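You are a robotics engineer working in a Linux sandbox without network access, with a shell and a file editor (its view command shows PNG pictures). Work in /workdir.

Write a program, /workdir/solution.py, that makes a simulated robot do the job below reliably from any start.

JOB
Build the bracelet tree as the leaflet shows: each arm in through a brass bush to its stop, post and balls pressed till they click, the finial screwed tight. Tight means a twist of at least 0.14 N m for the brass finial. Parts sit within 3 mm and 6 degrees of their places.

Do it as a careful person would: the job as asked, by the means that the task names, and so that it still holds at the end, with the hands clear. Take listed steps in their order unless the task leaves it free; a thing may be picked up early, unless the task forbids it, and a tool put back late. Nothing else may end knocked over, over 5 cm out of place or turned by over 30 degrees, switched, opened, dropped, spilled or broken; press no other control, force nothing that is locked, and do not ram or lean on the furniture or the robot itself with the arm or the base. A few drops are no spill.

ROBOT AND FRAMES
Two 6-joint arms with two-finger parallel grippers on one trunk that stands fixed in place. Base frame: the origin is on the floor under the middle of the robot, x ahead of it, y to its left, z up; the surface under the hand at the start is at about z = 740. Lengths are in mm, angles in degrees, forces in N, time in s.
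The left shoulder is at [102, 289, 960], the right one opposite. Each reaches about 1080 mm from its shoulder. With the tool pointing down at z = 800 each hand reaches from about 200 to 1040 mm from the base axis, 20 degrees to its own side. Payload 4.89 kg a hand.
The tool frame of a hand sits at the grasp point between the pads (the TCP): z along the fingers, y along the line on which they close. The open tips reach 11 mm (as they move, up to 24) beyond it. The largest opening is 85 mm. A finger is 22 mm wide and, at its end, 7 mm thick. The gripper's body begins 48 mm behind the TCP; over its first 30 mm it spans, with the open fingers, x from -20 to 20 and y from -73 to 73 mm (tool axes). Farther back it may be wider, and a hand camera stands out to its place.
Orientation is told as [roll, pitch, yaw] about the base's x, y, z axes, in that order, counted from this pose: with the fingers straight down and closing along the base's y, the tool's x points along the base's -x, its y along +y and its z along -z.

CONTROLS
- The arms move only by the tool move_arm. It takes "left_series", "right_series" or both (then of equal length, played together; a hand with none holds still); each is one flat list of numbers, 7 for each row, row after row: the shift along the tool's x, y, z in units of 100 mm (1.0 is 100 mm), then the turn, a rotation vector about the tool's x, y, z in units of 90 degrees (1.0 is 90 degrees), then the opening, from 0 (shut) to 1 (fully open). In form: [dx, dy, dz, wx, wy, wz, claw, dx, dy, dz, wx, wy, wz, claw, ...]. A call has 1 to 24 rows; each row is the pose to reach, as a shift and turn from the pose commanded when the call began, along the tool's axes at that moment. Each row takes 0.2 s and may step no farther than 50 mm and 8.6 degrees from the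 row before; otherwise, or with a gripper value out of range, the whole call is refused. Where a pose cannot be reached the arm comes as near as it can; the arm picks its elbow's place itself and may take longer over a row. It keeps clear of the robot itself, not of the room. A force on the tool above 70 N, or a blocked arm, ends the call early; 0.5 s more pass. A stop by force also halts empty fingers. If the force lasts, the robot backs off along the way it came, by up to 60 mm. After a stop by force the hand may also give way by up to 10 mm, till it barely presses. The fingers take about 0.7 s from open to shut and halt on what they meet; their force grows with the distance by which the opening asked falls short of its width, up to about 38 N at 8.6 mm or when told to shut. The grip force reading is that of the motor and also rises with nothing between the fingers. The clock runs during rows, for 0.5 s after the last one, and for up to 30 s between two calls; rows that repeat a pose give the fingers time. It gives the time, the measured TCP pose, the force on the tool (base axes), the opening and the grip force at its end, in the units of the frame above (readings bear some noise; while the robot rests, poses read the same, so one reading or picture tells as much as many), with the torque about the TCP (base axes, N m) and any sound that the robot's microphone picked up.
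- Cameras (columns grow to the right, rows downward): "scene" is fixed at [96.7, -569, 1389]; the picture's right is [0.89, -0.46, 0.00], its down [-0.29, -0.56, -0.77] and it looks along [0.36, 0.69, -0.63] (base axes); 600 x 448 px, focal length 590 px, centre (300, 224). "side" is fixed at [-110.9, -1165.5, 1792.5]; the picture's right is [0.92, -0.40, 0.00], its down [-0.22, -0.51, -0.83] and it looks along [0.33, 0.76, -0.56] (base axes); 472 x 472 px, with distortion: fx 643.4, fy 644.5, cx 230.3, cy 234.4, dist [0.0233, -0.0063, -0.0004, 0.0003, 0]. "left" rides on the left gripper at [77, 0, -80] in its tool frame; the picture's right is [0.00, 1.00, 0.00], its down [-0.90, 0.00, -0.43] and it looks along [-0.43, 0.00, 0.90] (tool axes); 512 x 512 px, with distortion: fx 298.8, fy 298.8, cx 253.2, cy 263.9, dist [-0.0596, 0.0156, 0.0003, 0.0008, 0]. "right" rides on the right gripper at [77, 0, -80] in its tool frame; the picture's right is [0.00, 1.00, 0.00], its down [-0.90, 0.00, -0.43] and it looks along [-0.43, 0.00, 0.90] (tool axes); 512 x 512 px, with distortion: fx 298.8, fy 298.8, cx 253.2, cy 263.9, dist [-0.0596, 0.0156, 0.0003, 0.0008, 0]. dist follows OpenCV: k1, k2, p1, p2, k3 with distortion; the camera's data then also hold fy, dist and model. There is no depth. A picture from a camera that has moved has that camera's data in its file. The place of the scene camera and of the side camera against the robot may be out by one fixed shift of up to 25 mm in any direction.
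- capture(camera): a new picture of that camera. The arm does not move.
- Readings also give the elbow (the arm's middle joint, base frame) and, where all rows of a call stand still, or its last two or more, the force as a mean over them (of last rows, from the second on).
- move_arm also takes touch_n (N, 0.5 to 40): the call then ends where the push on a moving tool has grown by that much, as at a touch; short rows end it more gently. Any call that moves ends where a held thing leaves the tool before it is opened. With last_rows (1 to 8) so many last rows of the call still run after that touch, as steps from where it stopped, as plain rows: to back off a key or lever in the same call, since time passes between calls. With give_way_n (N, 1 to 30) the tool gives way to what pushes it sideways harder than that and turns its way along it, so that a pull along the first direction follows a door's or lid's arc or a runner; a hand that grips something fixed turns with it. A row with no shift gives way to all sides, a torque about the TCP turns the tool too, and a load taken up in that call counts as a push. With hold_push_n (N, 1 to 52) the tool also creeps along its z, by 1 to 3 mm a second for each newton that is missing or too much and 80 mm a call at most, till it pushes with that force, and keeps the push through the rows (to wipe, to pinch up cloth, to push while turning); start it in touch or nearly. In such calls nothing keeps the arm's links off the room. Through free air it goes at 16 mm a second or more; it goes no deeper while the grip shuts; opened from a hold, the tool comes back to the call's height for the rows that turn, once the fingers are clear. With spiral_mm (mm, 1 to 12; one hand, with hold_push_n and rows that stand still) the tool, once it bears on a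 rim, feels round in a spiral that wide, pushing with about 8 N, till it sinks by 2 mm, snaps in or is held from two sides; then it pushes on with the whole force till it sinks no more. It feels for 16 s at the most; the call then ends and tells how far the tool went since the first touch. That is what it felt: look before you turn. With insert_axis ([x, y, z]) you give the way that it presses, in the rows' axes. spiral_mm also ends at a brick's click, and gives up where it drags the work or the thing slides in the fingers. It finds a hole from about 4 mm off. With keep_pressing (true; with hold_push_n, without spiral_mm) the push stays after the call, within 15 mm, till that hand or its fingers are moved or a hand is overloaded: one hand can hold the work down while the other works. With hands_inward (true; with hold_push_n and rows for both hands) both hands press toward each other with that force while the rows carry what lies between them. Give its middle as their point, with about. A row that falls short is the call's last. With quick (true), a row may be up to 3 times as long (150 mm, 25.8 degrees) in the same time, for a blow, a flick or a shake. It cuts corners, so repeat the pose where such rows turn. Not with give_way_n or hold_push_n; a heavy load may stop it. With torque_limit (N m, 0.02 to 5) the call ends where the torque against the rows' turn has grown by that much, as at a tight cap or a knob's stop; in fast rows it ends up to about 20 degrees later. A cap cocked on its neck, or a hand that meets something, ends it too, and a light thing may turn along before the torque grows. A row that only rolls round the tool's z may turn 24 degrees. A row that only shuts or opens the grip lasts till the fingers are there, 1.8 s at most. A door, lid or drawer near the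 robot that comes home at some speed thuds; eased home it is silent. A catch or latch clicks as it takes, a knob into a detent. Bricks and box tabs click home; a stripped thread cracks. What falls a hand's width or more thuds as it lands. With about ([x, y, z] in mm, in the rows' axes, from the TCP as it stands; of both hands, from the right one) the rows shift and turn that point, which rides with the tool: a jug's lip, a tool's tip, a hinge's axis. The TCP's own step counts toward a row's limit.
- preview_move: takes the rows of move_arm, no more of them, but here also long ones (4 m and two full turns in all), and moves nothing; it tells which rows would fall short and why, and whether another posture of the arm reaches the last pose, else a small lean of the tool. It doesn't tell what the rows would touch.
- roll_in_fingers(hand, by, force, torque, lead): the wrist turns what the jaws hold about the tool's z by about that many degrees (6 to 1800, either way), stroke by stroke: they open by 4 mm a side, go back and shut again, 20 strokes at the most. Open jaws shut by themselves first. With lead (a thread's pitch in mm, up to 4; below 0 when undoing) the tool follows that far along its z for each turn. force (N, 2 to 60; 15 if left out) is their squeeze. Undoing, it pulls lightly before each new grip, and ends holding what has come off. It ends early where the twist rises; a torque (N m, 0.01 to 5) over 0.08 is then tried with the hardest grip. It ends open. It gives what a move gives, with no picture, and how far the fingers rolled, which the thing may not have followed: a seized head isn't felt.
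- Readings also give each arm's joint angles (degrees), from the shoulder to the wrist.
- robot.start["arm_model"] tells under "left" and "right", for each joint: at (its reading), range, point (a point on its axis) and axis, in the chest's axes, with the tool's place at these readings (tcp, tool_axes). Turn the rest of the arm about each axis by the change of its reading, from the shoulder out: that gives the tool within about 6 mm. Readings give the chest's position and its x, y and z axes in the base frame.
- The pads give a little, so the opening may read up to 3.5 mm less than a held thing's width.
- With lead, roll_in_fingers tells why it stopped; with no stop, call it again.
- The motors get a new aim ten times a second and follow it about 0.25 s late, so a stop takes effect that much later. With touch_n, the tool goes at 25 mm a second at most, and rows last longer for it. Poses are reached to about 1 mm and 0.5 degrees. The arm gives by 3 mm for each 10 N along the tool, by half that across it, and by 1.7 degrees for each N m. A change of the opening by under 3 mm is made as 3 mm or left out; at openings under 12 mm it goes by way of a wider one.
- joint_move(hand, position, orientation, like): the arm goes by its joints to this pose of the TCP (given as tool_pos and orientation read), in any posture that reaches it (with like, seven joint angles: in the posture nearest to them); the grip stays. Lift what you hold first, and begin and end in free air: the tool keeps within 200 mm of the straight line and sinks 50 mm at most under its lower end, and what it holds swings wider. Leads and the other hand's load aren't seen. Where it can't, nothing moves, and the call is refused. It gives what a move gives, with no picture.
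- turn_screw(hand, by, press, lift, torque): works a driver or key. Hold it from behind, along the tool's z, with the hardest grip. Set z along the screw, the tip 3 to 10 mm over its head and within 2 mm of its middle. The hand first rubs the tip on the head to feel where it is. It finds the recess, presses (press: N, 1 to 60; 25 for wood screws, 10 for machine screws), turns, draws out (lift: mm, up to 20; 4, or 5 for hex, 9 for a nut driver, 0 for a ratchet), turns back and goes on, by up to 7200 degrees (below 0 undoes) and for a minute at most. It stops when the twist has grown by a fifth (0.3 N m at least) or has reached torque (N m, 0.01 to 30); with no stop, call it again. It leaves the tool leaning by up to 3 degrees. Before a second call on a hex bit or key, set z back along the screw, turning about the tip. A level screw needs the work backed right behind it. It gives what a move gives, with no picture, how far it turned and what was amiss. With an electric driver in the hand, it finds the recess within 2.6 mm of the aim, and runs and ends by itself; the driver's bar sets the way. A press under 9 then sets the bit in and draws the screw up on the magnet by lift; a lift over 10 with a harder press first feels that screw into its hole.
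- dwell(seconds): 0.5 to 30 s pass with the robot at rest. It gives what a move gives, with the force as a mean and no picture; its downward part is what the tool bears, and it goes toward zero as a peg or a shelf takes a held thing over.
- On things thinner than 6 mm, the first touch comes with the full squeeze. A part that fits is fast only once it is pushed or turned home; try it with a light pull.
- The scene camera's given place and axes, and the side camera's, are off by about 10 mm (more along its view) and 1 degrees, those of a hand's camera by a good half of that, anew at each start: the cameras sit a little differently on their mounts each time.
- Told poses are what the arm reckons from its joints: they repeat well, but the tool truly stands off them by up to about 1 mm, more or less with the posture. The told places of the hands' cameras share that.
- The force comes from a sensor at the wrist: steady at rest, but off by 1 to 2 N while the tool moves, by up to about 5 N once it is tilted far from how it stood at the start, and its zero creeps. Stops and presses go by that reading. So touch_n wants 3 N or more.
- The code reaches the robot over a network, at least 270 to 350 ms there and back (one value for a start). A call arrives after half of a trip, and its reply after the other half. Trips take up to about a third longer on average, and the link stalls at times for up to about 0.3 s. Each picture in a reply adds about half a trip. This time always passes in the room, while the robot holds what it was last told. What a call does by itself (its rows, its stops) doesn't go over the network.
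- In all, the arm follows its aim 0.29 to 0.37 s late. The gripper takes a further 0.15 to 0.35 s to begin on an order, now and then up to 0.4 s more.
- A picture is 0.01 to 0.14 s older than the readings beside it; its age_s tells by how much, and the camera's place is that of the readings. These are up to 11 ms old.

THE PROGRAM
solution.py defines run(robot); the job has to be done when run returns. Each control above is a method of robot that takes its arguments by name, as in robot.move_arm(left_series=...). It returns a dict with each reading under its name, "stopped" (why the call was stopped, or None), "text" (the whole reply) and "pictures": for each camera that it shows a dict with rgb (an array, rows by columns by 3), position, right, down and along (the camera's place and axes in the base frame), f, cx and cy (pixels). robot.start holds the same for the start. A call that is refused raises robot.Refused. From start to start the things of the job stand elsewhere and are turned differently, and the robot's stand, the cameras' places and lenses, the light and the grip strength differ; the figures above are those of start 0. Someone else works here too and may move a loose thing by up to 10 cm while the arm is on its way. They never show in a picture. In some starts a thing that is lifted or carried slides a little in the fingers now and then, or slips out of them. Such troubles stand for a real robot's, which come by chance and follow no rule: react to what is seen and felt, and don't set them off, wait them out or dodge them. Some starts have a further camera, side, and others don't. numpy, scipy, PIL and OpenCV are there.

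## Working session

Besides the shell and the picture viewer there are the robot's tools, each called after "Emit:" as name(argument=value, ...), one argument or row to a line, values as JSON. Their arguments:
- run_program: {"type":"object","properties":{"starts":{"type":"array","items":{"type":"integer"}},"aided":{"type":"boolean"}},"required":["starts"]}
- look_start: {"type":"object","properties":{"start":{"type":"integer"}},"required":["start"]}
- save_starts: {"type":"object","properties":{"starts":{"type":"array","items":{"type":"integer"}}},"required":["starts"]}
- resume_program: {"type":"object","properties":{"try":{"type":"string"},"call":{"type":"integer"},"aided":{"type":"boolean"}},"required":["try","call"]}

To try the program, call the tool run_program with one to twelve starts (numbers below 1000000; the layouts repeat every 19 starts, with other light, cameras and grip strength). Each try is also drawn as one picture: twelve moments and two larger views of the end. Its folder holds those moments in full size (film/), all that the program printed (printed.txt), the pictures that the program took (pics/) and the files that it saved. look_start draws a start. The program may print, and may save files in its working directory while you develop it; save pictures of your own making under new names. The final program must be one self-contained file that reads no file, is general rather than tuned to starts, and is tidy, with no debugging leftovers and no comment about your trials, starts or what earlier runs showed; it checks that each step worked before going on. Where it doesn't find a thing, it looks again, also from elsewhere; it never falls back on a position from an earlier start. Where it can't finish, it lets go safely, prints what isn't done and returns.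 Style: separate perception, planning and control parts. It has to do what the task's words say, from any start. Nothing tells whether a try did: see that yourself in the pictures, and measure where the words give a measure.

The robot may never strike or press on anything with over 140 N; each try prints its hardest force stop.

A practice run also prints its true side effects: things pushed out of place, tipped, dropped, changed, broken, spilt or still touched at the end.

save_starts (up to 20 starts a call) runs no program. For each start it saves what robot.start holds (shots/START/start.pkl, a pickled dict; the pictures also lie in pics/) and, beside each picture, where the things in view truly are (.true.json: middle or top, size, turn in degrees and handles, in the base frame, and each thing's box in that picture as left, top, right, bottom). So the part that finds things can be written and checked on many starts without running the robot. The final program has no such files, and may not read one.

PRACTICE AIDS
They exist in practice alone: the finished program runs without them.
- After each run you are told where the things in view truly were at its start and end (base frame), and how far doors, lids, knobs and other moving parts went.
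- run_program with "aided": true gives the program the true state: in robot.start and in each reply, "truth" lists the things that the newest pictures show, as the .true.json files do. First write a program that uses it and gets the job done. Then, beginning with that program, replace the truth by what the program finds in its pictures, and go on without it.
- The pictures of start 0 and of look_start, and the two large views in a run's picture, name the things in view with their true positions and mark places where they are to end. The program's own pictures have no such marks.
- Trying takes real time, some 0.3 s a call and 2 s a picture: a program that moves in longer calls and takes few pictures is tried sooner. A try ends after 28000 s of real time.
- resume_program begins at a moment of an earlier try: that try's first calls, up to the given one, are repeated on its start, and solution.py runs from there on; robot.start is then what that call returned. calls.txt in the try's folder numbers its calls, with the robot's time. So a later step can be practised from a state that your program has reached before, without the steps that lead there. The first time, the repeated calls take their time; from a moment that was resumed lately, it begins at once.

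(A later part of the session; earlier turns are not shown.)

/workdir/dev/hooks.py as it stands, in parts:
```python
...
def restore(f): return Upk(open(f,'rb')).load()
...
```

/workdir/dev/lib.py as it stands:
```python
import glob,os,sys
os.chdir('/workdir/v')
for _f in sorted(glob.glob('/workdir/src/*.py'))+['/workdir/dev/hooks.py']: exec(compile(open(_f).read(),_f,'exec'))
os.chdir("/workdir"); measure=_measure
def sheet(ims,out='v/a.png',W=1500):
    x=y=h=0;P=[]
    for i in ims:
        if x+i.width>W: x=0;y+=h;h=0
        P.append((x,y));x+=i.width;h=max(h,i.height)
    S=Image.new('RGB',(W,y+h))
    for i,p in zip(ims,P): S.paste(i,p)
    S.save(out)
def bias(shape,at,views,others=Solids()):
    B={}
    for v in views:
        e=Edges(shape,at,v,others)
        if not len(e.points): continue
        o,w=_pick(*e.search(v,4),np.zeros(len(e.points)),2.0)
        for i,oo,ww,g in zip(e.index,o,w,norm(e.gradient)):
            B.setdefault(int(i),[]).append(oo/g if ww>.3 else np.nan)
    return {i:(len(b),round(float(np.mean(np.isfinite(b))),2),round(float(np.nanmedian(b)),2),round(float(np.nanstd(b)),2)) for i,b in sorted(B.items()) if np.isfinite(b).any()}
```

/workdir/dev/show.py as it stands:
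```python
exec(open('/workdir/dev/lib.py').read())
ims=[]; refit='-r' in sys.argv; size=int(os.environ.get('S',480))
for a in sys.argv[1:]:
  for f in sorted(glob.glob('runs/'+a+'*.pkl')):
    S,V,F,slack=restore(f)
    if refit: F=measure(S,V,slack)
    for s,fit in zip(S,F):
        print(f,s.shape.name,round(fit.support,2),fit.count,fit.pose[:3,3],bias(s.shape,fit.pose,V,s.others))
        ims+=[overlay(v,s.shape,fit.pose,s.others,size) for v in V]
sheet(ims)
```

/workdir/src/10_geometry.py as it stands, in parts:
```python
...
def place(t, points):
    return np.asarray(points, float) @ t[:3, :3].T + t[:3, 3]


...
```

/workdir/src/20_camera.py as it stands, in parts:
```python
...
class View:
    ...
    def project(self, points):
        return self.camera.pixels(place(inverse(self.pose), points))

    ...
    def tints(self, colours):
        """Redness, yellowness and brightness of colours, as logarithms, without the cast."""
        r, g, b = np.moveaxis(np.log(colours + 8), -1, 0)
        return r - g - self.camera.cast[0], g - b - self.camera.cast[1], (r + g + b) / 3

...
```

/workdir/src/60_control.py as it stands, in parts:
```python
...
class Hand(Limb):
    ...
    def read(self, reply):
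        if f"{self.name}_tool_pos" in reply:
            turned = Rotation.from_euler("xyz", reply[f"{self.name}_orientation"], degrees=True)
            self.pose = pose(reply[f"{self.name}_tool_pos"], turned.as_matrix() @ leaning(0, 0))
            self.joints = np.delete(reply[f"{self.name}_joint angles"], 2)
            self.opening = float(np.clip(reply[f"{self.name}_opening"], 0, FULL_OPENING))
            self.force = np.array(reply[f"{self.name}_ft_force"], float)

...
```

```bash
cd /workdir && awk '/STEP 8/,/STEP 9/' runs/018_start12/log.txt | cut -c1-250; awk '/STEP 13/,/STEP 14/' runs/018_start12/log.txt | cut -c1-250 | tail -22
```

```text
[509 1036s] STEP 8 ball on arm 4
[511 1040s]     mv {'left_series': 17} [ 359.5  328.6 1170.7] F[-0.1 -0.2 -0.2] o0.0 q[ -8. -28. 107.  79.  90.  -8.]   
[512 1042s]     mv {'right_series': 3} [ 330.3 -560.3 1170. ] F[-0.2  0.2  0.2] o42.0 q[-54. -30. 107.  78.  90. -54.]   
[514 1047s]     mv {'right_series': 14} [ 450.2 -372.7  849. ] F[0.6 0.6 2.7] o42.0 q[ -0.  24. 108.  91. 111. -22.]   
[515 1047s] FIT 0515_017 ball s1.00 n37 moved [-0.07 -0.47 -0.24] turn [ 0. -0.  0.] err [-0.15  0.21 -1.09] yaw -103.0 tilt 0
[516 1049s]     mv {'right_series': 3} [ 450.1 -374.1  818.4] F[0.5 0.7 2.9] o42.0 q[ -0.  27. 110.  96. 111. -22.]   
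[517 1052s]     mv {'right_series': 10, 'touch_n': 7} [ 449.8 -374.   773.5] F[0.3 1.  3. ] o42.0 q[ -0.  32. 111. 102. 111. -22.]   
[518 1053s]     mv {'right_series': 2} [ 449.8 -374.   773.5] F[0.6 0.8 2.7] o42.0 q[ -0.  32. 111. 102. 111. -22.]   
[519 1055s]     mv {'right_series': 2} [ 449.8 -374.   773.5] F[0.4 1.  2.8] o42.0 q[ -0.  32. 111. 102. 111. -22.]   
[520 1057s]     mv {'right_series': 3} [ 449.8 -374.   773.6] F[0.6 1.  3.2] o22.9 q[ -0.  32. 111. 102. 111. -22.]   
[521 1059s]     mv {'right_series': 5} [ 449.6 -373.9  788.9] F[0.5 0.7 2.2] o22.9 q[ -0.  30. 111. 100. 111. -22.]   
[522 1061s]     mv {'right_series': 5} [ 450.1 -373.7  848.5] F[0.5 1.1 1.7] o22.9 q[ -0.  24. 108.  92. 111. -22.]   
[523 1063s]     mv {'left_series': 3} [ 359.4  328.8 1170.6] F[-0.7  0.   0.2] o44.1 q[ -8. -28. 107.  79.  90.  -8.]   
[525 1068s]     mv {'left_series': 18} [506.4  83.3 926.2] F[-2.  -0.1  0.2] o44.1 q[  2.  14. 124. 135.  40. -93.]   
[526 1068s] FIT 0526_018 post s0.88 n144 moved [-0.26 -1.14  0.25] turn [0.01 0.08 0.01] err [-0.43 -1.28  0.25] yaw 176.0 tilt 0
[526 1068s] FIT 0526_018 arm s0.56 n50 moved [-0.79 -0.14  1.06] turn [-1.07 -1.88  0.06] err [-3.07 -0.25  2.49] yaw 175.0 tilt 87
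[527 1073s]     mv {'left_series': 13, 'touch_n': 6} [502.6  37.  888.9] F[-2.1  0.1  0.5] o44.1 q[  8.  21. 124. 149.  40. -84.]   
[528 1075s]     mv {'left_series': 3} [502.6  37.2 888.9] F[-1.9  0.   0.2] o22.1 q[  8.  21. 124. 149.  40. -84.]   
[529 1076s]     mv {'left_series': 2} [502.5  37.9 888.6] F[-1.3 -4.9  2.2] o22.1 q[  8.  21. 124. 149.  40. -85.]   
[530 1078s]     mv {'left_series': 2} [503.2  39.1 888.4] F[-2.8 -4.3  2.8] o22.1 q[  8.  21. 124. 149.  40. -85.]   
[531 1079s]     mv {'left_series': 2} [503.5  40.4 888.1] F[-2.9 -5.1  3.2] o22.1 q[  7.  21. 124. 149.  40. -85.]   
[533 1085s]     mv {'right_series': 21} [ 486.7 -189.4  890.1] F[-0.4 -0.6  0.4] o22.9 q[-10.   8. 134. 136.  45. -99.]   
[535 1087s]     mv {'right_series': 4} [ 576.6 -196.1  939.9] F[-0.3 -0.1 -0.1] o22.9 q[ -9.  12. 118. 126.  45. -97.]   
[538 1091s]     mv {'right_series': 7} [ 396.7 -183.1  914.8] F[ 0.5 -0.6  0.4] o22.9 q[ -12.  -10.  145.  127.   46. -102.]   
[539 1091s] FIT 0539_019 arm s0.93 n91 moved [1.2  3.06 5.95] turn [-2.92 -0.12 -0.01] err [0.59 0.43 2.47] yaw 175.0 tilt 87
[541 1094s]     mv {'right_series': 5} [ 488.4 -178.6  895.5] F[-0.5 -0.4  0.8] o22.9 q[ -9.   8. 134. 137.  45. -97.]   
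[542 1094s] FIT 0542_020 ball s1.00 n22 moved [-0.08 -1.69 -0.08] turn [-0. -0. -0.] err [0.73 0.36 1.17] yaw -4.0 tilt 90
[543 1096s]     mv {'right_series': 4} [ 489.7 -158.2  897. ] F[ 0.  -0.6  0.2] o22.9 q[ -5.   8. 133. 140.  48. -91.]   
[544 1098s]     mv {'right_series': 3} [ 489.7 -158.3  897. ] F[ 0.1 -0.5  0.4] o22.9 q[ -5.   8. 133. 140.  48. -91.]   
[545 1100s]     mv {'right_series': 3} [ 490.3 -156.1  897. ] F[ 0.2 -0.8 -0.2] o22.9 q[ -4.   8. 133. 141.  48. -91.]   
[546 1101s]     mv {'right_series': 3} [ 489.6 -155.1  897.1] F[ 0.  -0.8  0. ] o22.9 q[ -4.   8. 133. 141.  48. -90.]   
[547 1103s]     mv {'right_series': 3} [ 490.  -153.8  897.1] F[ 0.1 -0.7  0.5] o22.9 q[ -4.   8. 132. 141.  48. -90.]   
[548 1104s]     mv {'right_series': 3} [ 490.2 -151.8  896.1] F[-0.2 -0.7  0.4] o22.9 q[ -4.   9. 132. 142.  48. -90.]   
[549 1106s]     mv {'right_series': 3} [ 489.9 -150.9  896.3] F[ 0.3 -0.8  0.4] o22.9 q[ -4.   9. 132. 142.  48. -90.]   
[550 1108s]     mv {'right_series': 3} [ 490.2 -149.6  896.9] F[ 0.  -1.9 -1.7] o22.9 q[ -4.   9. 132. 142.  48. -89.]   
[551 1109s]     mv {'right_series': 3} [ 490.3 -149.6  896.9] F[-0.2 -1.6 -2.4] o22.9 q[ -4.   9. 132. 142.  48. -89.]   
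[552 1111s]     mv {'left_series': 3, 'right_series': 3} [503.4  41.8 887.9] F[-3.4  0.1  3.1] o22.1 q[  7.  21. 124. 148.  40. -85.] [ 490.5 -148.4  896.8] F[-0.3 -1.2 -1.1] o22.9 q[ -3.   9. 132. 142.  48. -89.]   
[553 1113s]     mv {'left_series': 3, 'right_series': 3} [503.3  41.8 887.9] F[-3.5  0.5  3. ] o22.1 q[  7.  21. 124. 148.  40. -85.] [ 490.9 -147.   896.3] F[-0.9 -1.6 -0.5] o22.9 q[ -3.   9. 132. 142.  48. -89.]   
[554 1114s]     mv {'left_series': 3, 'right_series': 3} [503.4  41.8 888. ] F[-2.9  0.4  3.3] o22.1 q[  7.  21. 124. 148.  40. -85.] [ 490.6 -146.3  896.4] F[ 0.2 -1.5  0.1] o22.9 q[ -3.   9. 132. 142.  48. -89.]   
[555 1116s]     mv {'left_series': 3, 'right_series': 3} [503.4  42.  888. ] F[-2.9  1.1  3.3] o22.1 q[  7.  21. 124. 148.  40. -85.] [ 490.9 -146.   896.5] F[-1.1 -4.7  0. ] o22.9 q[ -3.   9. 132. 142.  48. -88.]   
[556 1118s]     mv {'left_series': 3, 'right_series': 3} [503.4  42.  888. ] F[-3.4  6.5  3.6] o22.1 q[  7.  21. 124. 148.  40. -85.] [ 490.9 -145.9  896.4] F[-1.1 -8.  -0.1] o22.9 q[ -3.   9. 132. 142.  48. -88.]   
[557 1119s]     mv {'left_series': 3, 'right_series': 3} [503.8  42.2 887.9] F[-3.6 10.4  2.9] o22.1 q[  7.  21. 124. 148.  41. -85.] [ 491.1 -145.5  896.8] F[ -2.3 -11.4   0.1] o22.9 q[ -3.   9. 132. 142.  48. -88.]   
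[558 1121s]     mv {'left_series': 3, 'right_series': 3} [504.3  41.9 887.9] F[-3.7 15.9  3. ] o22.1 q[  8.  21. 124. 148.  41. -85.] [ 491.  -145.5  897. ] F[ -2.8 -15.1   0.2] o22.9 q[ -3.   9. 132. 142.  48. -88.]   
[559 1122s]     mv {'left_series': 3, 'right_series': 3} [504.1  41.3 887.8] F[-3.2 18.6  2.2] o22.1 q[  8.  21. 124. 148.  41. -84.] [ 490.8 -145.5  897. ] F[ -2.9 -18.   -0.2] o22.9 q[ -3.   9. 132. 142.  48. -88.]   
[560 1124s]     mv {'left_series': 3, 'right_series': 3} [504.3  40.5 887.7] F[-2.8 18.9  1.7] o22.1 q[  8.  21. 124. 148.  41. -84.] [ 491.4 -145.   897.3] F[ -2.1 -20.    0.3] o22.9 q[ -3.   9. 132. 142.  48. -88.]   
[561 1126s]     mv {'left_series': 3, 'right_series': 3} [504.2  40.3 887.7] F[-3.1 17.8  1.5] o22.1 q[  8.  21. 123. 148.  41. -84.] [ 491.9 -143.5  896.8] F[ -2.1 -18.6   0.8] o23.1 q[ -2.   9. 132. 143.  48. -88.]   
[562 1127s]     mv {'left_series': 3, 'right_series': 3} [504.2  40.2 887.7] F[-3.  18.   1.9] o22.1 q[  8.  21. 123. 148.  41. -84.] [ 491.5 -142.8  896.8] F[ -2.2 -19.3   1. ] o23.1 q[ -2.   9. 132. 143.  48. -88.]   
[563 1129s]     mv {'left_series': 3, 'right_series': 3} [504.   40.6 887.8] F[-1.4 16.   0.5] o22.1 q[  8.  21. 124. 148.  41. -84.] [ 492.4 -141.8  897.3] F[ -1.7 -19.8   0.3] o22.9 q[ -2.   9. 132. 143.  48. -87.]   
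[564 1130s]     mv {'left_series': 3, 'right_series': 3} [504.   40.9 887.9] F[-1.  17.4  0.3] o22.1 q[  8.  21. 124. 148.  41. -84.] [ 492.1 -141.2  897. ] F[ -1.5 -21.9   0.8] o22.9 q[ -2.   9. 132. 143.  48. -87.]   
[565 1132s]     mv {'left_series': 3, 'right_series': 3} [504.3  41.3 887.7] F[-1.2 18.9  1.3] o22.1 q[  8.  21. 124. 148.  41. -84.] [ 492.3 -140.2  897.3] F[ -1.6 -22.8   1.3] o22.9 q[ -2.   9. 132. 143.  48. -87.]   
[566 1134s]     mv {'left_series': 3, 'right_series': 3} [504.2  40.1 887.7] F[-0.5 18.1  0.3] o22.1 q[  8.  21. 124. 149.  41. -84.] [ 492.1 -138.8  896.8] F[ -2.5 -21.5   0.5] o22.9 q[ -2.  10. 132. 144.  49. -87.]  snap 
[567 1135s]     mv {'left_series': 3, 'right_series': 3} [504.1  39.8 887.8] F[-3.2  3.  -0.1] o22.1 q[  8.  21. 124. 149.  41. -84.] [ 491.9 -139.   896.6] F[-0.4 -4.5 -1.3] o22.9 q[ -2.  10. 132. 144.  49. -87.]   
[568 1137s]     mv {'right_series': 3} [ 491.7 -138.   897.5] F[ 0.1 -0.1  0.2] o42.4 q[ -2.   9. 132. 144.  49. -86.]   
[569 1139s]     mv {'right_series': 5} [ 487.4 -189.1  898.9] F[0.2 0.3 0.4] o42.4 q[ -9.   6. 133. 135.  48. -96.]   
[570 1141s]     mv {'left_series': 3} [503.7  39.1 888. ] F[-3.7  0.2  1.4] o22.1 q[  8.  21. 123. 149.  41. -84.]   
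[571 1143s]     mv {'left_series': 3} [503.8  39.  888.2] F[-4.1  2.1  0.8] o22.1 q[  8.  21. 123. 148.  41. -84.]   
[572 1144s]     mv {'left_series': 3} [504.   38.5 888.5] F[-3.5  4.1  1.3] o22.1 q[  8.  21. 123. 148.  41. -84.]   
[573 1146s]     mv {'left_series': 2} [503.6  38.1 888.5] F[-2.2  2.3  0.1] o22.1 q[  8.  21. 123. 149.  41. -83.]   
[574 1148s]     mv {'left_series': 3} [503.7  38.1 888.5] F[-1.9 -0.4 -0.2] o43.7 q[  8.  21. 123. 149.  41. -83.]   
[575 1150s]     mv {'left_series': 5} [505.6  83.6 927.4] F[-2.7 -0.6 -0.2] o43.7 q[  2.  13. 124. 134.  40. -93.]   
[575 1150s] STEP 9 ball on arm 5
[865 1662s]     mv {'right_series': 1} [ 499.   -52.1 1074.9] F[-1.   0.2 -0.4] o27.9 q[ 26.   9.  90.  99.  90. -23.]   
[867 1665s]     mv {'left_series': 3} [ 359.9  328.7 1170.8] F[-0.2 -0.3  0.8] o85.0 q[ -8. -28. 107.  79.  90.  -8.]   
[869 1670s]     mv {'left_series': 16} [ 486.4   14.2 1091. ] F[-2.4 -0.6  0.1] o85.0 q[ 12.  -1. 118. 142.  44. -57.]   
[872 1677s]     mv {'left_series': 21} [ 429.1  -54.  1090.7] F[-3.2 -0.5  1.1] o85.0 q[ 54.   9. 110. 155. 128.  41.]   
[875 1684s]     mv {'left_series': 21} [ 359.6  328.4 1170.5] F[-0.3 -0.9  0.2] o85.0 q[ -8. -28. 107.  79.  90.  -8.]   
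[875 1684s] FIT 0875_039 post s0.71 n391 moved [-0.97  1.57  0.12] turn [-0.03 -0.02 -0.86] err [-0.29 -0.05  0.12] yaw -96.0 tilt 0
[875 1684s] FIT 0875_039 finial s0.65 n114 moved [1.36 0.7  0.09] turn [-0.74 -1.62 -0.01] err [0.46 1.36 0.62] yaw -39.0 tilt 0
[876 1686s]     mv {'right_series': 3} [ 497.3  -50.4 1060.9] F[-0.7 -0.2 -0.4] o27.9 q[ 27.  10.  90.  99.  91. -23.]   
[877 1688s]     mv {'right_series': 2} [ 496.8  -52.  1061.1] F[-0.3  0.3  0.2] o27.9 q[ 27.  10.  90.  99.  91. -23.]   
[878 1689s]     mv {'right_series': 2} [ 496.8  -52.  1061. ] F[-0.5 -0.1 -0.2] o27.9 q[ 27.  10.  90.  99.  91. -23.]   
[879 1690s]     mv {'right_series': 2} [ 497.9  -51.5 1060.8] F[-1.1  0.2 -0.3] o27.9 q[ 27.  10.  90.  99.  91. -23.]   
[880 1692s]     mv {'right_series': 2} [ 497.4  -52.8 1061.4] F[-0.5 -0.2 -0.5] o27.9 q[ 27.  10.  90.  99.  91. -23.]   
[881 1693s]     mv {'right_series': 2} [ 497.4  -52.7 1061.4] F[-0.4  0.1 -0.3] o27.9 q[ 27.  10.  90.  99.  91. -23.]   
[882 1695s]     mv {'right_series': 3} [ 497.4  -52.7 1061.4] F[-0.5  0.3 -0.5] o27.9 q[ 27.  10.  90.  99.  91. -23.]   
[883 1697s]     mv {'right_series': 3} [ 497.6  -52.7 1059.9] F[-0.4  0.5 -0.7] o27.9 q[ 27.  10.  91. 100.  90. -23.]   
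[884 1698s]     mv {'right_series': 3} [ 497.3  -51.8 1059.3] F[-0.2  0.8  1. ] o27.9 q[ 27.  10.  91. 100.  90. -23.]   
[885 1700s]     mv {'right_series': 3} [ 497.2  -51.8 1059.2] F[0.  1.5 2.8] o27.9 q[ 27.  10.  91. 100.  90. -23.]   
[886 1766s]     roll_in_fingers {'hand': 'right', 'by': 1080, 'force': 20, 'torque': 0.2, 'lead': 1.0} [ 495.2  -52.9 1054.6] F[-0.7 -0.1 -0.2] o42.0 q[ 26.  11.  91.  99.  90. 147.]   
[887 1831s]     roll_in_fingers {'hand': 'right', 'by': 1080, 'force': 20, 'torque': 0.2, 'lead': 1.0} [ 495.3  -52.7 1052.3] F[-0.8  0.4  0.1] o41.2 q[ 26.  10.  91. 100.  90. 147.]   
[888 1866s]     roll_in_fingers {'hand': 'right', 'by': 1080, 'force': 20, 'torque': 0.2, 'lead': 1.0} [ 495.   -53.2 1051.2] F[-0.7  0.5  0.4] o41.2 q[ 26.  10.  91. 100.  89.  12.] the twist at the wrist rose to the torque asked for  
[889 1869s]     mv {'right_series': 5} [ 494.7  -53.2 1111.2] F[-0.6  0.6 -0.2] o41.2 q[26.  9. 84. 91. 89. 12.]   
[889 1869s] STEP 14 arms checked at their stops
```

```bash
cd /workdir && awk '/STEP 9/,/STEP 13/' runs/018_start12/log.txt | grep -E "STEP|FIT|'left_series': 3, 'right" | sed -E "s/q\[[^]]*\]//g; s/mv \{[^}]*\}//" | cut -c1-170
```

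```text
[575 1150s] STEP 9 ball on arm 5
[580 1161s] FIT 0580_021 ball s1.00 n37 moved [ 0.23 -0.5  -0.23] turn [ 0. -0.  0.] err [ 0.4   1.2  -0.69] yaw -103.0 tilt 0
[592 1183s] FIT 0592_022 post s0.92 n176 moved [0.62 0.52 0.02] turn [ 0.    0.05 -0.1 ] err [ 0.11 -0.74  0.02] yaw 176.0 tilt 0
[592 1183s] FIT 0592_022 arm s0.59 n49 moved [-0.06  4.06 -0.6 ] turn [-2.03 -1.78  0.07] err [-2.46  2.83  2.14] yaw 176.0 tilt 87
[605 1205s] FIT 0605_023 arm s0.87 n89 moved [-0.19 -1.83  4.85] turn [-1.9  -0.57  0.01] err [0.48 0.08 1.94] yaw 175.0 tilt 88
[608 1208s] FIT 0608_024 ball s1.00 n24 moved [-0.18 -1.12  0.26] turn [ 0. -0. -0.] err [-0.04  0.5   1.82] yaw -5.0 tilt 90
[621 1229s]      [504.2  40.5 967.8] F[-2.5 -0.1  0. ] o22.1  [ 489.3 -152.9  974.4] F[ 0.5 -0.6 -0.3] o22.9    
[622 1231s]      [504.2  40.5 967.8] F[-2.9 -0.6  0.1] o22.1  [ 489.6 -151.7  974.2] F[-0.1 -0.6  0. ] o22.9    
[623 1233s]      [504.2  40.5 967.8] F[-2.7 -0.3  0.1] o22.1  [ 489.6 -150.7  974.2] F[ 0.2 -0.9 -0.1] o22.9    
[624 1234s]      [504.1  41.  967.9] F[-2.7  2.2  0. ] o22.1  [ 490.  -150.   974.3] F[-0.6 -3.1  0.3] o22.9    
[625 1236s]      [504.2  41.  968. ] F[-2.6  7.6 -0.3] o22.1  [ 490.1 -150.   974.1] F[-0.6 -7.9  0.2] o22.9    
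[626 1237s]      [504.3  40.7 968.2] F[-1.6 11.  -0.3] o22.1  [ 489.9 -150.1  974.1] F[ -0.8 -11.6   0. ] o22.9    
[627 1239s]      [504.4  40.6 968.3] F[-2.6 14.6 -0.2] o22.1  [ 490.1 -150.   974.1] F[ -1.7 -15.3   0.3] o22.9    
[628 1241s]      [504.4  40.3 968.1] F[-1.6 18.1 -0.2] o22.1  [ 490.1 -150.   974.2] F[ -2.4 -19.    0.1] o22.9    
[629 1242s]      [504.6  39.4 968.3] F[-2.3 18.7 -0.3] o22.1  [ 489.7 -148.7  974.1] F[ -2.7 -19.1  -0.5] o22.9   snap 
[630 1244s]      [504.3  39.3 968.2] F[-2.   4.6 -0.1] o22.1  [ 489.2 -148.7  974.2] F[ 1.  -4.3 -2.1] o22.9    
[639 1260s] STEP 10 ball on arm 1
[645 1273s] FIT 0645_025 post s0.72 n85 moved [ 0.25  0.9  -0.15] turn [ 0.03 -0.01  0.07] err [ 0.45  0.22 -0.15] yaw 176.0 tilt 0
[659 1305s] FIT 0659_026 ball s1.00 n37 moved [ 0.15 -0.41 -0.15] turn [ 0.  0. -0.] err [ 0.11  0.63 -1.09] yaw -103.0 tilt 0
[672 1329s] FIT 0672_027 post s0.85 n126 moved [ 0.29 -1.64  0.36] turn [ 0.05 -0.02 -0.08] err [ 0.3  -0.93  0.36] yaw -96.0 tilt 0
[672 1329s] FIT 0672_027 arm s0.51 n51 moved [0.22 0.17 0.36] turn [-1.4  -2.37  0.06] err [-3.38  0.08  2.23] yaw 173.0 tilt 87
[687 1354s] FIT 0687_028 arm s0.92 n97 moved [0.32 1.36 3.81] turn [-1.67 -0.13 -0.  ] err [0.66 1.15 1.26] yaw 174.0 tilt 88
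[690 1357s] FIT 0690_029 ball s1.00 n24 moved [-0.43 -0.63 -0.06] turn [-0. -0.  0.] err [-0.05  1.05  1.42] yaw -5.0 tilt 90
[702 1376s]      [507.7  41.5 848. ] F[-2.5 -0.6 -0.1] o22.9  [ 488.9 -149.7  853.7] F[ 0.  -0.4  0.3] o23.1    
[703 1378s]      [507.7  41.5 848. ] F[-2.1 -0.1 -0.1] o22.9  [ 488.6 -148.9  853.7] F[-0.2 -0.2  0.2] o23.1    
[704 1380s]      [507.7  41.5 848. ] F[-2.4 -0.1 -0.2] o22.9  [ 489.3 -147.4  853.4] F[-0.1 -0.4  0.4] o23.1    
[705 1382s]      [508.   41.9 848. ] F[-2.1  1.6 -0.1] o22.9  [ 488.9 -146.9  853.5] F[-0.1 -2.4  0.3] o23.1    
[706 1383s]      [508.2  42.2 848.2] F[-3.2  4.   0.2] o22.9  [ 489.4 -146.5  853.3] F[-1.6 -5.2  0.9] o23.1    
[707 1385s]      [508.   41.6 848.4] F[-1.3  9.4 -0.2] o22.9  [ 489.5 -146.9  853.5] F[ -1.3 -10.    0. ] o23.1    
[708 1386s]      [508.2  42.1 848.2] F[-2.5 14.1  0.9] o22.9  [ 489.4 -146.3  853.8] F[ -2.2 -13.9   0.9] o23.1    
[709 1388s]      [507.8  41.2 848.4] F[-1.6 15.7  0.2] o22.9  [ 489.3 -146.   853.3] F[ -3.  -15.2   1.4] o23.1   snap 
[710 1390s]      [507.7  41.7 848.6] F[-0.9  5.7  0.1] o22.9  [ 489.3 -145.7  853.4] F[-1.  -6.5  0. ] o23.1    
[718 1404s] STEP 11 ball on arm 2
[723 1415s] FIT 0723_030 ball s1.00 n37 moved [ 0.45 -0.52 -0.23] turn [ 0. -0.  0.] err [ 0.37  0.83 -0.88] yaw -103.0 tilt 0
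[735 1437s] FIT 0735_031 post s0.85 n175 moved [-0.1   0.15  0.08] turn [ 0.1  -0.04 -0.15] err [ 0.11 -0.74  0.08] yaw -96.0 tilt 0
[735 1437s] FIT 0735_031 arm s0.53 n49 moved [-0.85  4.15 -1.87] turn [-1.84 -1.42  0.09] err [-2.91  2.27  0.59] yaw 175.0 tilt 87
[751 1463s] FIT 0751_032 arm s0.91 n92 moved [ 0.38 -0.8   2.96] turn [-0.97  0.19  0.  ] err [0.18 0.2  1.48] yaw 174.0 tilt 89
[754 1466s] FIT 0754_033 ball s1.00 n24 moved [-0.27 -1.46 -0.2 ] turn [-0. -0. -0.] err [-0.46  0.6   0.91] yaw -6.0 tilt 90
[766 1486s]      [508.1  42.2 927.7] F[-1.7 -0.3 -0.2] o22.9  [ 488.6 -150.   933.3] F[ 0.1 -0.5  0.2] o22.9    
[767 1487s]      [508.   42.2 927.6] F[-2.  -0.3 -0.5] o22.9  [ 488.6 -149.   933.3] F[ 0.  -0.3 -0.2] o22.9    
[768 1489s]      [508.4  42.5 927.9] F[-2.7  2.2  0.2] o22.9  [ 488.9 -148.4  933.2] F[-0.7 -2.8  0.3] o22.9    
[769 1491s]      [508.3  42.2 928. ] F[-2.7  5.9 -0.2] o22.9  [ 489.3 -148.5  933.4] F[-1.1 -5.7  0.2] o22.9    
[770 1492s]      [508.5  42.1 928. ] F[-3.2  9.4  0.3] o22.9  [ 489.2 -148.5  933.4] F[-2.  -8.7 -0.6] o22.9    
[771 1494s]      [508.3  42.  928.1] F[-1.7 10.7 -0.2] o22.9  [ 489.  -148.5  933.5] F[ -1.1 -11.   -0.5] o22.9    
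[772 1495s]      [508.3  42.  928. ] F[-2.6 13.8 -0.6] o22.9  [ 489.1 -147.3  933.5] F[ -1.9 -14.2  -1.4] o22.9   snap 
[773 1497s]      [508.6  42.7 928. ] F[-3.1  5.1  0. ] o22.9  [ 489.1 -146.7  933.5] F[-1.1 -6.6 -0.1] o22.9    
[780 1510s] STEP 12 ball on arm 3
[785 1520s] FIT 0785_034 ball s1.00 n37 moved [ 0.04 -0.4  -0.32] turn [ 0. -0.  0.] err [-0.15  0.64 -0.56] yaw -103.0 tilt 0
[796 1541s] FIT 0796_035 post s0.82 n222 moved [ 0.45 -0.91 -0.36] turn [ 0.08 -0.11  0.52] err [ 0.49 -1.46 -0.36] yaw -96.0 tilt 0
[796 1541s] FIT 0796_035 arm s0.47 n47 moved [-0.78  0.52  1.05] turn [-0.91 -1.46  0.04] err [-2.98 -1.23  2.24] yaw 175.0 tilt 87
[812 1568s] FIT 0812_036 arm s0.78 n81 moved [0.58 3.05 6.06] turn [-2.18  0.6  -0.01] err [-0.85  0.15  2.71] yaw 174.0 tilt 87
[815 1570s] FIT 0815_037 ball s1.00 n24 moved [-0.1  -1.21  0.22] turn [-0. -0. -0.] err [0.25 0.33 0.74] yaw -4.0 tilt 90
[828 1592s]      [ 507.9   41.2 1008.5] F[-3.2 -0.9  8.3] o22.9  [ 489.8 -148.4 1015.9] F[-0.5  0.  -0.4] o22.9    
[829 1593s]      [ 508.    41.3 1008.5] F[-3.  -0.5  8.5] o22.9  [ 490.2 -147.  1016.2] F[-0.7 -0.4 -0.5] o22.9    
[830 1595s]      [ 507.9   41.3 1008.5] F[-3.4 -0.6  8.5] o22.9  [ 489.7 -146.1 1016.1] F[ 0.2 -1.1 -0.7] o22.9    
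[831 1597s]      [ 508.3   41.7 1008.4] F[-2.6  0.1  8. ] o22.9  [ 490.4 -145.6 1016.2] F[-0.2 -3.  -0.1] o22.9    
[832 1598s]      [ 508.    41.6 1008.4] F[-1.5  5.8  7.8] o22.9  [ 490.3 -145.5 1016.2] F[-1.4 -8.2 -1. ] o22.9    
[833 1600s]      [ 508.4   41.8 1008.4] F[-1.1  9.7  7.8] o22.9  [ 490.7 -145.1 1016.4] F[ -1.9 -11.6  -0.1] o22.9    
[834 1601s]      [ 508.3   41.3 1008.5] F[-2.9 15.   8.1] o22.9  [ 490.6 -144.5 1015.8] F[ -2.2 -13.3  -2. ] o22.9   snap 
[835 1603s]      [ 508.5   41.9 1008.5] F[-2.5  3.7  0.5] o22.9  [ 490.9 -144.1 1015.8] F[-1.  -6.1 -0.5] o22.9    
[847 1624s] STEP 13 finial screwed tight
```

```bash
cd /workdir && for f in runs/01[2-8]*/log.txt; do grep -B3 -m1 snap $f | sed -E "s/q\[[^]]*\]//g; s/mv \{[^}]*\}//" | awk -v f=$f '{printf "%s ", $0} END {print f}' | tr -s ' ' | cut -c1-330; done; grep -rh -i "rolled" runs/*/printed.txt | cut -c1-700 | sort -u | head -5
```

```text
runs/012_start0/log.txt
[104 232s] [533.5 8.6 874. ] F[ 0.5 -0.2 3.8] o30.0 [105 233s] [533.6 8.9 874. ] F[ 0.1 -0.6 6.3] o30.0 [106 235s] [533.4 8.9 873.8] F[ 0.3 -0.5 11.2] o30.0 [107 236s] [534.3 8.2 872.5] F[ 1.5 -3.3 14.2] o30.0 snap runs/012_start4/log.txt
runs/013_start4/log.txt
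[146 360s] [555.4 103.6 875.1] F[-0.3 2.1 -1.8] o30.1 [147 362s] [555.4 103.6 874.6] F[-0.7 1.4 1.9] o30.1 [148 363s] [555.2 103.6 874.5] F[-0.6 1. 5.1] o30.1 [149 365s] [555.2 104.4 873.2] F[-1.1 3.6 8. ] o30.1 snap runs/014_start0/log.txt
[120 280s] [490.7 -44.1 874.1] F[ 1.2 -0.5 -2.5] o30.0 [121 282s] [490.3 -43.9 873.9] F[ 1.6 -0.2 3.1] o30.0 [122 284s] [490.2 -43.6 873.7] F[ 1.5 -0.5 6.4] o30.0 [123 285s] [491.5 -43.9 872.7] F[ 4.8 -0.2 9.4] o30.0 snap runs/014_start12/log.txt
[106 234s] [316.3 41.7 873.7] F[-1.7 1.5 1. ] o30.0 [107 235s] [316.1 41.5 873.6] F[-1.5 1.6 6.4] o30.0 [108 237s] [316.2 42.1 873.4] F[-2.1 -0.2 12.4] o30.0 [109 239s] [316.2 42.2 872.5] F[-3.4 1.5 13. ] o30.0 snap runs/014_start15/log.txt
[146 322s] [546.4 -13.1 873.9] F[ 0.3 -2.5 4.4] o30.0 [147 324s] [546.6 -13.3 873.8] F[ 0.2 -2.9 7.9] o30.0 [148 326s] [546.7 -13.3 873.7] F[ 0.1 -3.5 13.5] o30.0 [149 327s] [547. -13.8 872.6] F[-1.5 -5.1 16.6] o30.0 snap runs/014_start4/log.txt
runs/018_start0/log.txt
[136 249s] [501.9 -67.7 876.6] F[0.5 0.2 0.3] o30.0 [137 250s] [502.5 -68.5 875.9] F[-0.2 1.1 5. ] o30.0 [138 252s] [502.7 -68.5 875.7] F[-0.8 0.5 10. ] o30.0 [139 254s] [501.2 -67.8 874.6] F[-5.8 1.6 14.8] o30.0 snap runs/018_start12/log.txt
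[138 240s] [324.5 15.7 875.6] F[0.9 0.5 3.2] o30.0 [139 241s] [324.9 15.7 875.5] F[ 0.1 -0.4 8.5] o30.0 [140 243s] [324.8 16.1 875.3] F[ 0.2 -0.5 14. ] o30.0 [141 244s] [324.5 16.6 874. ] F[-0.9 1.8 16.7] o30.0 snap runs/018_start15/log.txt
[139 244s] [547.3 -14.6 874.6] F[-0.2 -2.3 2.6] o30.0 [140 246s] [547.1 -14.4 874.5] F[-0.1 -2.7 8.3] o30.0 [141 248s] [547.8 -14.6 874.3] F[-1.3 -2.8 14.2] o30.0 [142 249s] [547.3 -14.3 873.4] F[-2.6 -3.2 14.8] o30.0 snap runs/018_start4/log.txt
['fingers rolled: 341.0', 'strokes: 5', 'stopped: the twist at the wrist rose to the torque asked for'] the twist at the wrist rose to the torque asked for [-0.02, -0.03, 0.0] 643.3
['fingers rolled: 360.0', 'strokes: 4'] None [0.06, -0.07, 0.01] 495.6
['fingers rolled: 720.0', 'strokes: 6'] None [0.01, -0.03, 0.0] 549.7
['fingers rolled: 720.0', 'strokes: 6'] None [0.06, -0.07, -0.01] 603.7
```

```bash
cd /workdir && S=420 python3 dev/show.py 018_start12/fit_0526 018_start12/fit_0539 018_start12/fit_0542 018_start12/fit_0875 | cut -c1-200
```

```text
runs/018_start12/fit_0526_018_post_arm.pkl post 0.88 144 [496.4  -54.23 770.25] {0: (94, 0.97, -0.1, 0.4), 12: (23, 0.87, 0.03, 0.16), 15: (27, 0.67, -0.05, 0.59)}
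runs/018_start12/fit_0526_018_post_arm.pkl arm 0.56 50 [493.32 -53.02 882.6 ] {0: (14, 0.86, -0.06, 0.76), 3: (30, 0.7, 0.13, 0.77)}
runs/018_start12/fit_0539_019_arm.pkl arm 0.93 91 [498.16 -48.34 881.77] {0: (21, 0.86, -0.44, 0.94), 1: (49, 0.96, 0.08, 0.42), 2: (21, 1.0, 0.04, 0.4)}
runs/018_start12/fit_0542_020_ball.pkl ball 1.0 22 [ 489.8  -162.64  886.17] {0: (22, 1.0, 0.03, 0.06)}
runs/018_start12/fit_0875_039_post_finial.pkl post 0.71 391 [497.78 -52.01 770.12] {0: (194, 0.77, -0.15, 0.8), 2: (64, 0.67, -0.34, 0.55), 3: (30, 0.97, -0.1, 0.37), 6: (31, 0.97, 0.05, 0.28), 9: (32
runs/018_start12/fit_0875_039_post_finial.pkl finial 0.65 114 [ 499.8   -51.24 1049.63] {0: (59, 0.68, 0.07, 0.5), 1: (8, 0.38, 0.02, 0.19), 2: (10, 0.8, 0.19, 0.28), 3: (9, 0.78, 0.05, 0.21), 4: (9, 
```

View /workdir/v/a.png

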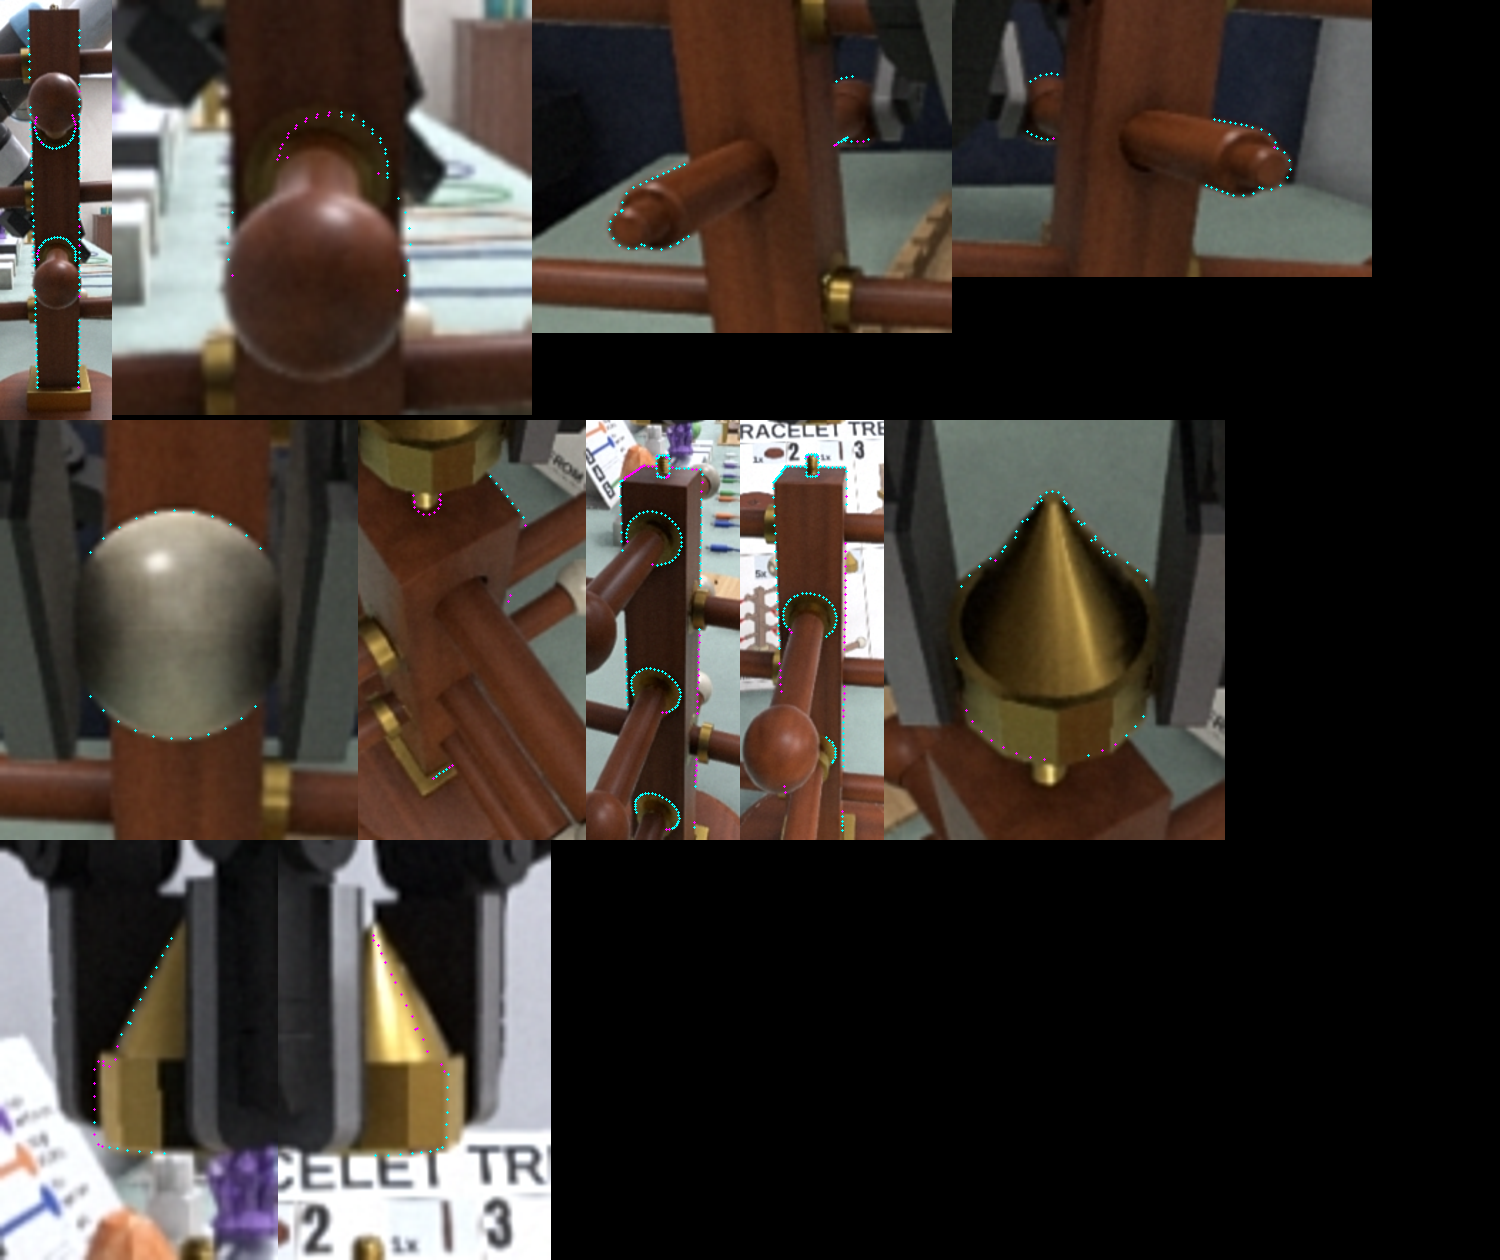

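```bash
cd /workdir && cat > /tmp/a.py <<'E'
exec(open('/workdir/dev/lib.py').read())
S,V,F,slack=restore(glob.glob('runs/018_start12/fit_0875*')[0])
for v in V[1:]:
    print('nudge',v.nudge)
    for h in (6,18):
        p=v.project(place(F[1].pose,Z*h)[None])[0].round().astype(int)
        row=v.image[p[1],p[0]-30:p[0]+31:2]
        r,y,b=v.tints(row)
        print(' r',(r*100).round().astype(int));print(' y',(y*100).round().astype(int));print(' b',(b*10).round().astype(int))
print(V[0].nudge)
E
python3 /tmp/a.py; grep FIT runs/018_start12/log.txt | head -16 | cut -c1-170
```

```text
nudge [-0.12  0.12  0.09]
 r [-3 -2 -2 -6  1 -2  4  1 -7 -5 -6 -2 -3 -3 -3 -4  8 20 15 16 17 17 17 17 14 13 31 13  4 -1 -2]
 y [ 4  3  8  7  0  2 -4 -5  3  3  1  0  1  1  4 18 32 74 51 63 63 60 65 56 47 41 52 26  6  3  1]
 b [36 35 34 34 34 34 33 32 33 35 36 41 44 44 40 31 29 29 43 44 45 45 45 47 48 46 29 30 38 44 47]
 r [-4 -4 -2 -3  1 -4 -2 -1 -1 -7 -6 -6 -2 -3 -1 10 17 19 19 17 16 15 11 11  8  8  2  1  4 -1 -2]
 y [ 5  6  1  2  4  3  1  0 -3 -2 -2  2  0  0  2 26 54 65 64 64 63 50 35 34 12 10 12 13  3  1  0]
 b [30 33 34 34 34 34 34 32 31 32 32 35 43 44 43 38 41 42 43 44 45 46 44 33 29 29 30 29 31 39 44]
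nudge [-0.09 -0.44  0.21]
 r [ 1  8 16 11 14 21 23 22 22 22 27 27 26 25 21  3 -2 -2 -2 -1 -2 -5 -1 -1 -1  0 -1 -3 -5 -3 -3]
 y [ 3 11 48 38 46 65 71 73 72 68 82 74 77 79 58 14  2  2  2  1 -1  0  1  3  4  3  4  6  6  5  6]
 b [48 35 40 50 50 47 47 47 46 46 41 41 40 39 39 43 48 49 49 41 38 38 38 39 40 36 35 35 36 36 36]
 r [ 0  6 17 13 17 17 12 15 15 12 10  1  0 12 15  9  0 -1 -1 -3 -6 -1  0  0  0  0 -2 -4  0 -4  5]
 y [ 2  5 16 20 22 42 33 52 62 57 55 42 40 59 59 24  2  2  1  1  4  4  2  1  2  1  1  3 -1 -1 -1]
 b [46 34 30 29 28 34 48 49 50 52 53 54 54 51 47 44 49 49 49 42 37 37 38 38 39 40 36 33 33 32 30]
[ 0.19  0.19 -0.52]
[99 174s] FIT 0099_001 post s1.00 n183 moved [ 0.66 -0.56 -0.12] turn [-0.63  0.02 -0.  ] err [0.3  0.44 0.17] yaw -77.0 tilt 90
[119 222s] FIT 0119_002 foot s0.73 n431 moved [ 0.89 -0.25 -0.06] turn [ 0.06  0.05 -0.53] err [-0.01  0.42  0.19] yaw 21.0 tilt 0
[119 222s] FIT 0119_002 post s0.73 n386 moved [ 0.1  -0.83 -0.98] turn [ 0.39 -0.25 -0.18] err [ 0.09 -0.46  1.25] yaw 21.0 tilt 1
[147 272s] FIT 0147_003 collar s0.97 n187 moved [ 0.24  1.44 -0.27] turn [-0.   -0.   -0.22] err [-0.34  1.95  0.5 ] yaw 36.0 tilt 0
[168 315s] FIT 0168_004 post s0.75 n497 moved [-0.53  0.11  0.41] turn [ 0.02  0.13 -0.09] err [-0.22  0.6   0.41] yaw 20.0 tilt 0
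[168 315s] FIT 0168_004 collar s0.82 n288 moved [ 1.21 -0.82  0.17] turn [-0.76 -0.54 -0.57] err [-0.29  0.39  0.49] yaw 20.0 tilt 0
[199 376s] FIT 0199_005 post s0.87 n156 moved [-0.37  0.05 -0.21] turn [ 0.03 -0.01  0.12] err [ 0.12  0.5  -0.21] yaw 20.0 tilt 0
[216 416s] FIT 0216_006 arm s0.87 n188 moved [ 0.96 -0.02 -1.45] turn [-0.24 -0.04  0.  ] err [ 0.74  0.37 -0.65] yaw -95.0 tilt 90
[239 476s] FIT 0239_007 post s0.91 n410 moved [0.48 0.81 0.44] turn [ 0.05 -0.13  0.39] err [-0.33  0.44  0.41] yaw -95.0 tilt 0
[239 476s] FIT 0239_007 arm s0.92 n310 moved [0.31 0.11 1.02] turn [ 0.23 -0.06  0.  ] err [-0.18 -0.18  0.89] yaw 175.0 tilt 90
[270 535s] FIT 0270_008 arm s0.89 n188 moved [ 0.66  0.04 -0.63] turn [-0.32  0.02 -0.  ] err [ 0.38  0.29 -0.53] yaw -95.0 tilt 90
[292 591s] FIT 0292_009 post s0.86 n665 moved [-0.28 -0.06  0.43] turn [ 0.09 -0.13  0.11] err [-0.65  0.57  0.39] yaw -95.0 tilt 0
[292 591s] FIT 0292_009 arm s0.92 n298 moved [-0.08  0.35  0.85] turn [ 0.09 -0.09  0.  ] err [-0.43 -0.64  0.9 ] yaw 176.0 tilt 90
[326 654s] FIT 0326_010 arm s0.95 n188 moved [ 0.94  1.5  -0.98] turn [-0.27 -0.02  0.  ] err [ 0.26  0.39 -0.93] yaw -95.0 tilt 90
[351 705s] FIT 0351_011 post s0.87 n482 moved [-0.02 -0.05  0.29] turn [ 0.08 -0.08  0.28] err [-0.7   0.59  0.28] yaw -95.0 tilt 0
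[351 705s] FIT 0351_011 arm s0.94 n302 moved [0.63 0.37 1.14] turn [0.15 0.37 0.  ] err [-0.03 -0.57  0.15] yaw 176.0 tilt 90
```

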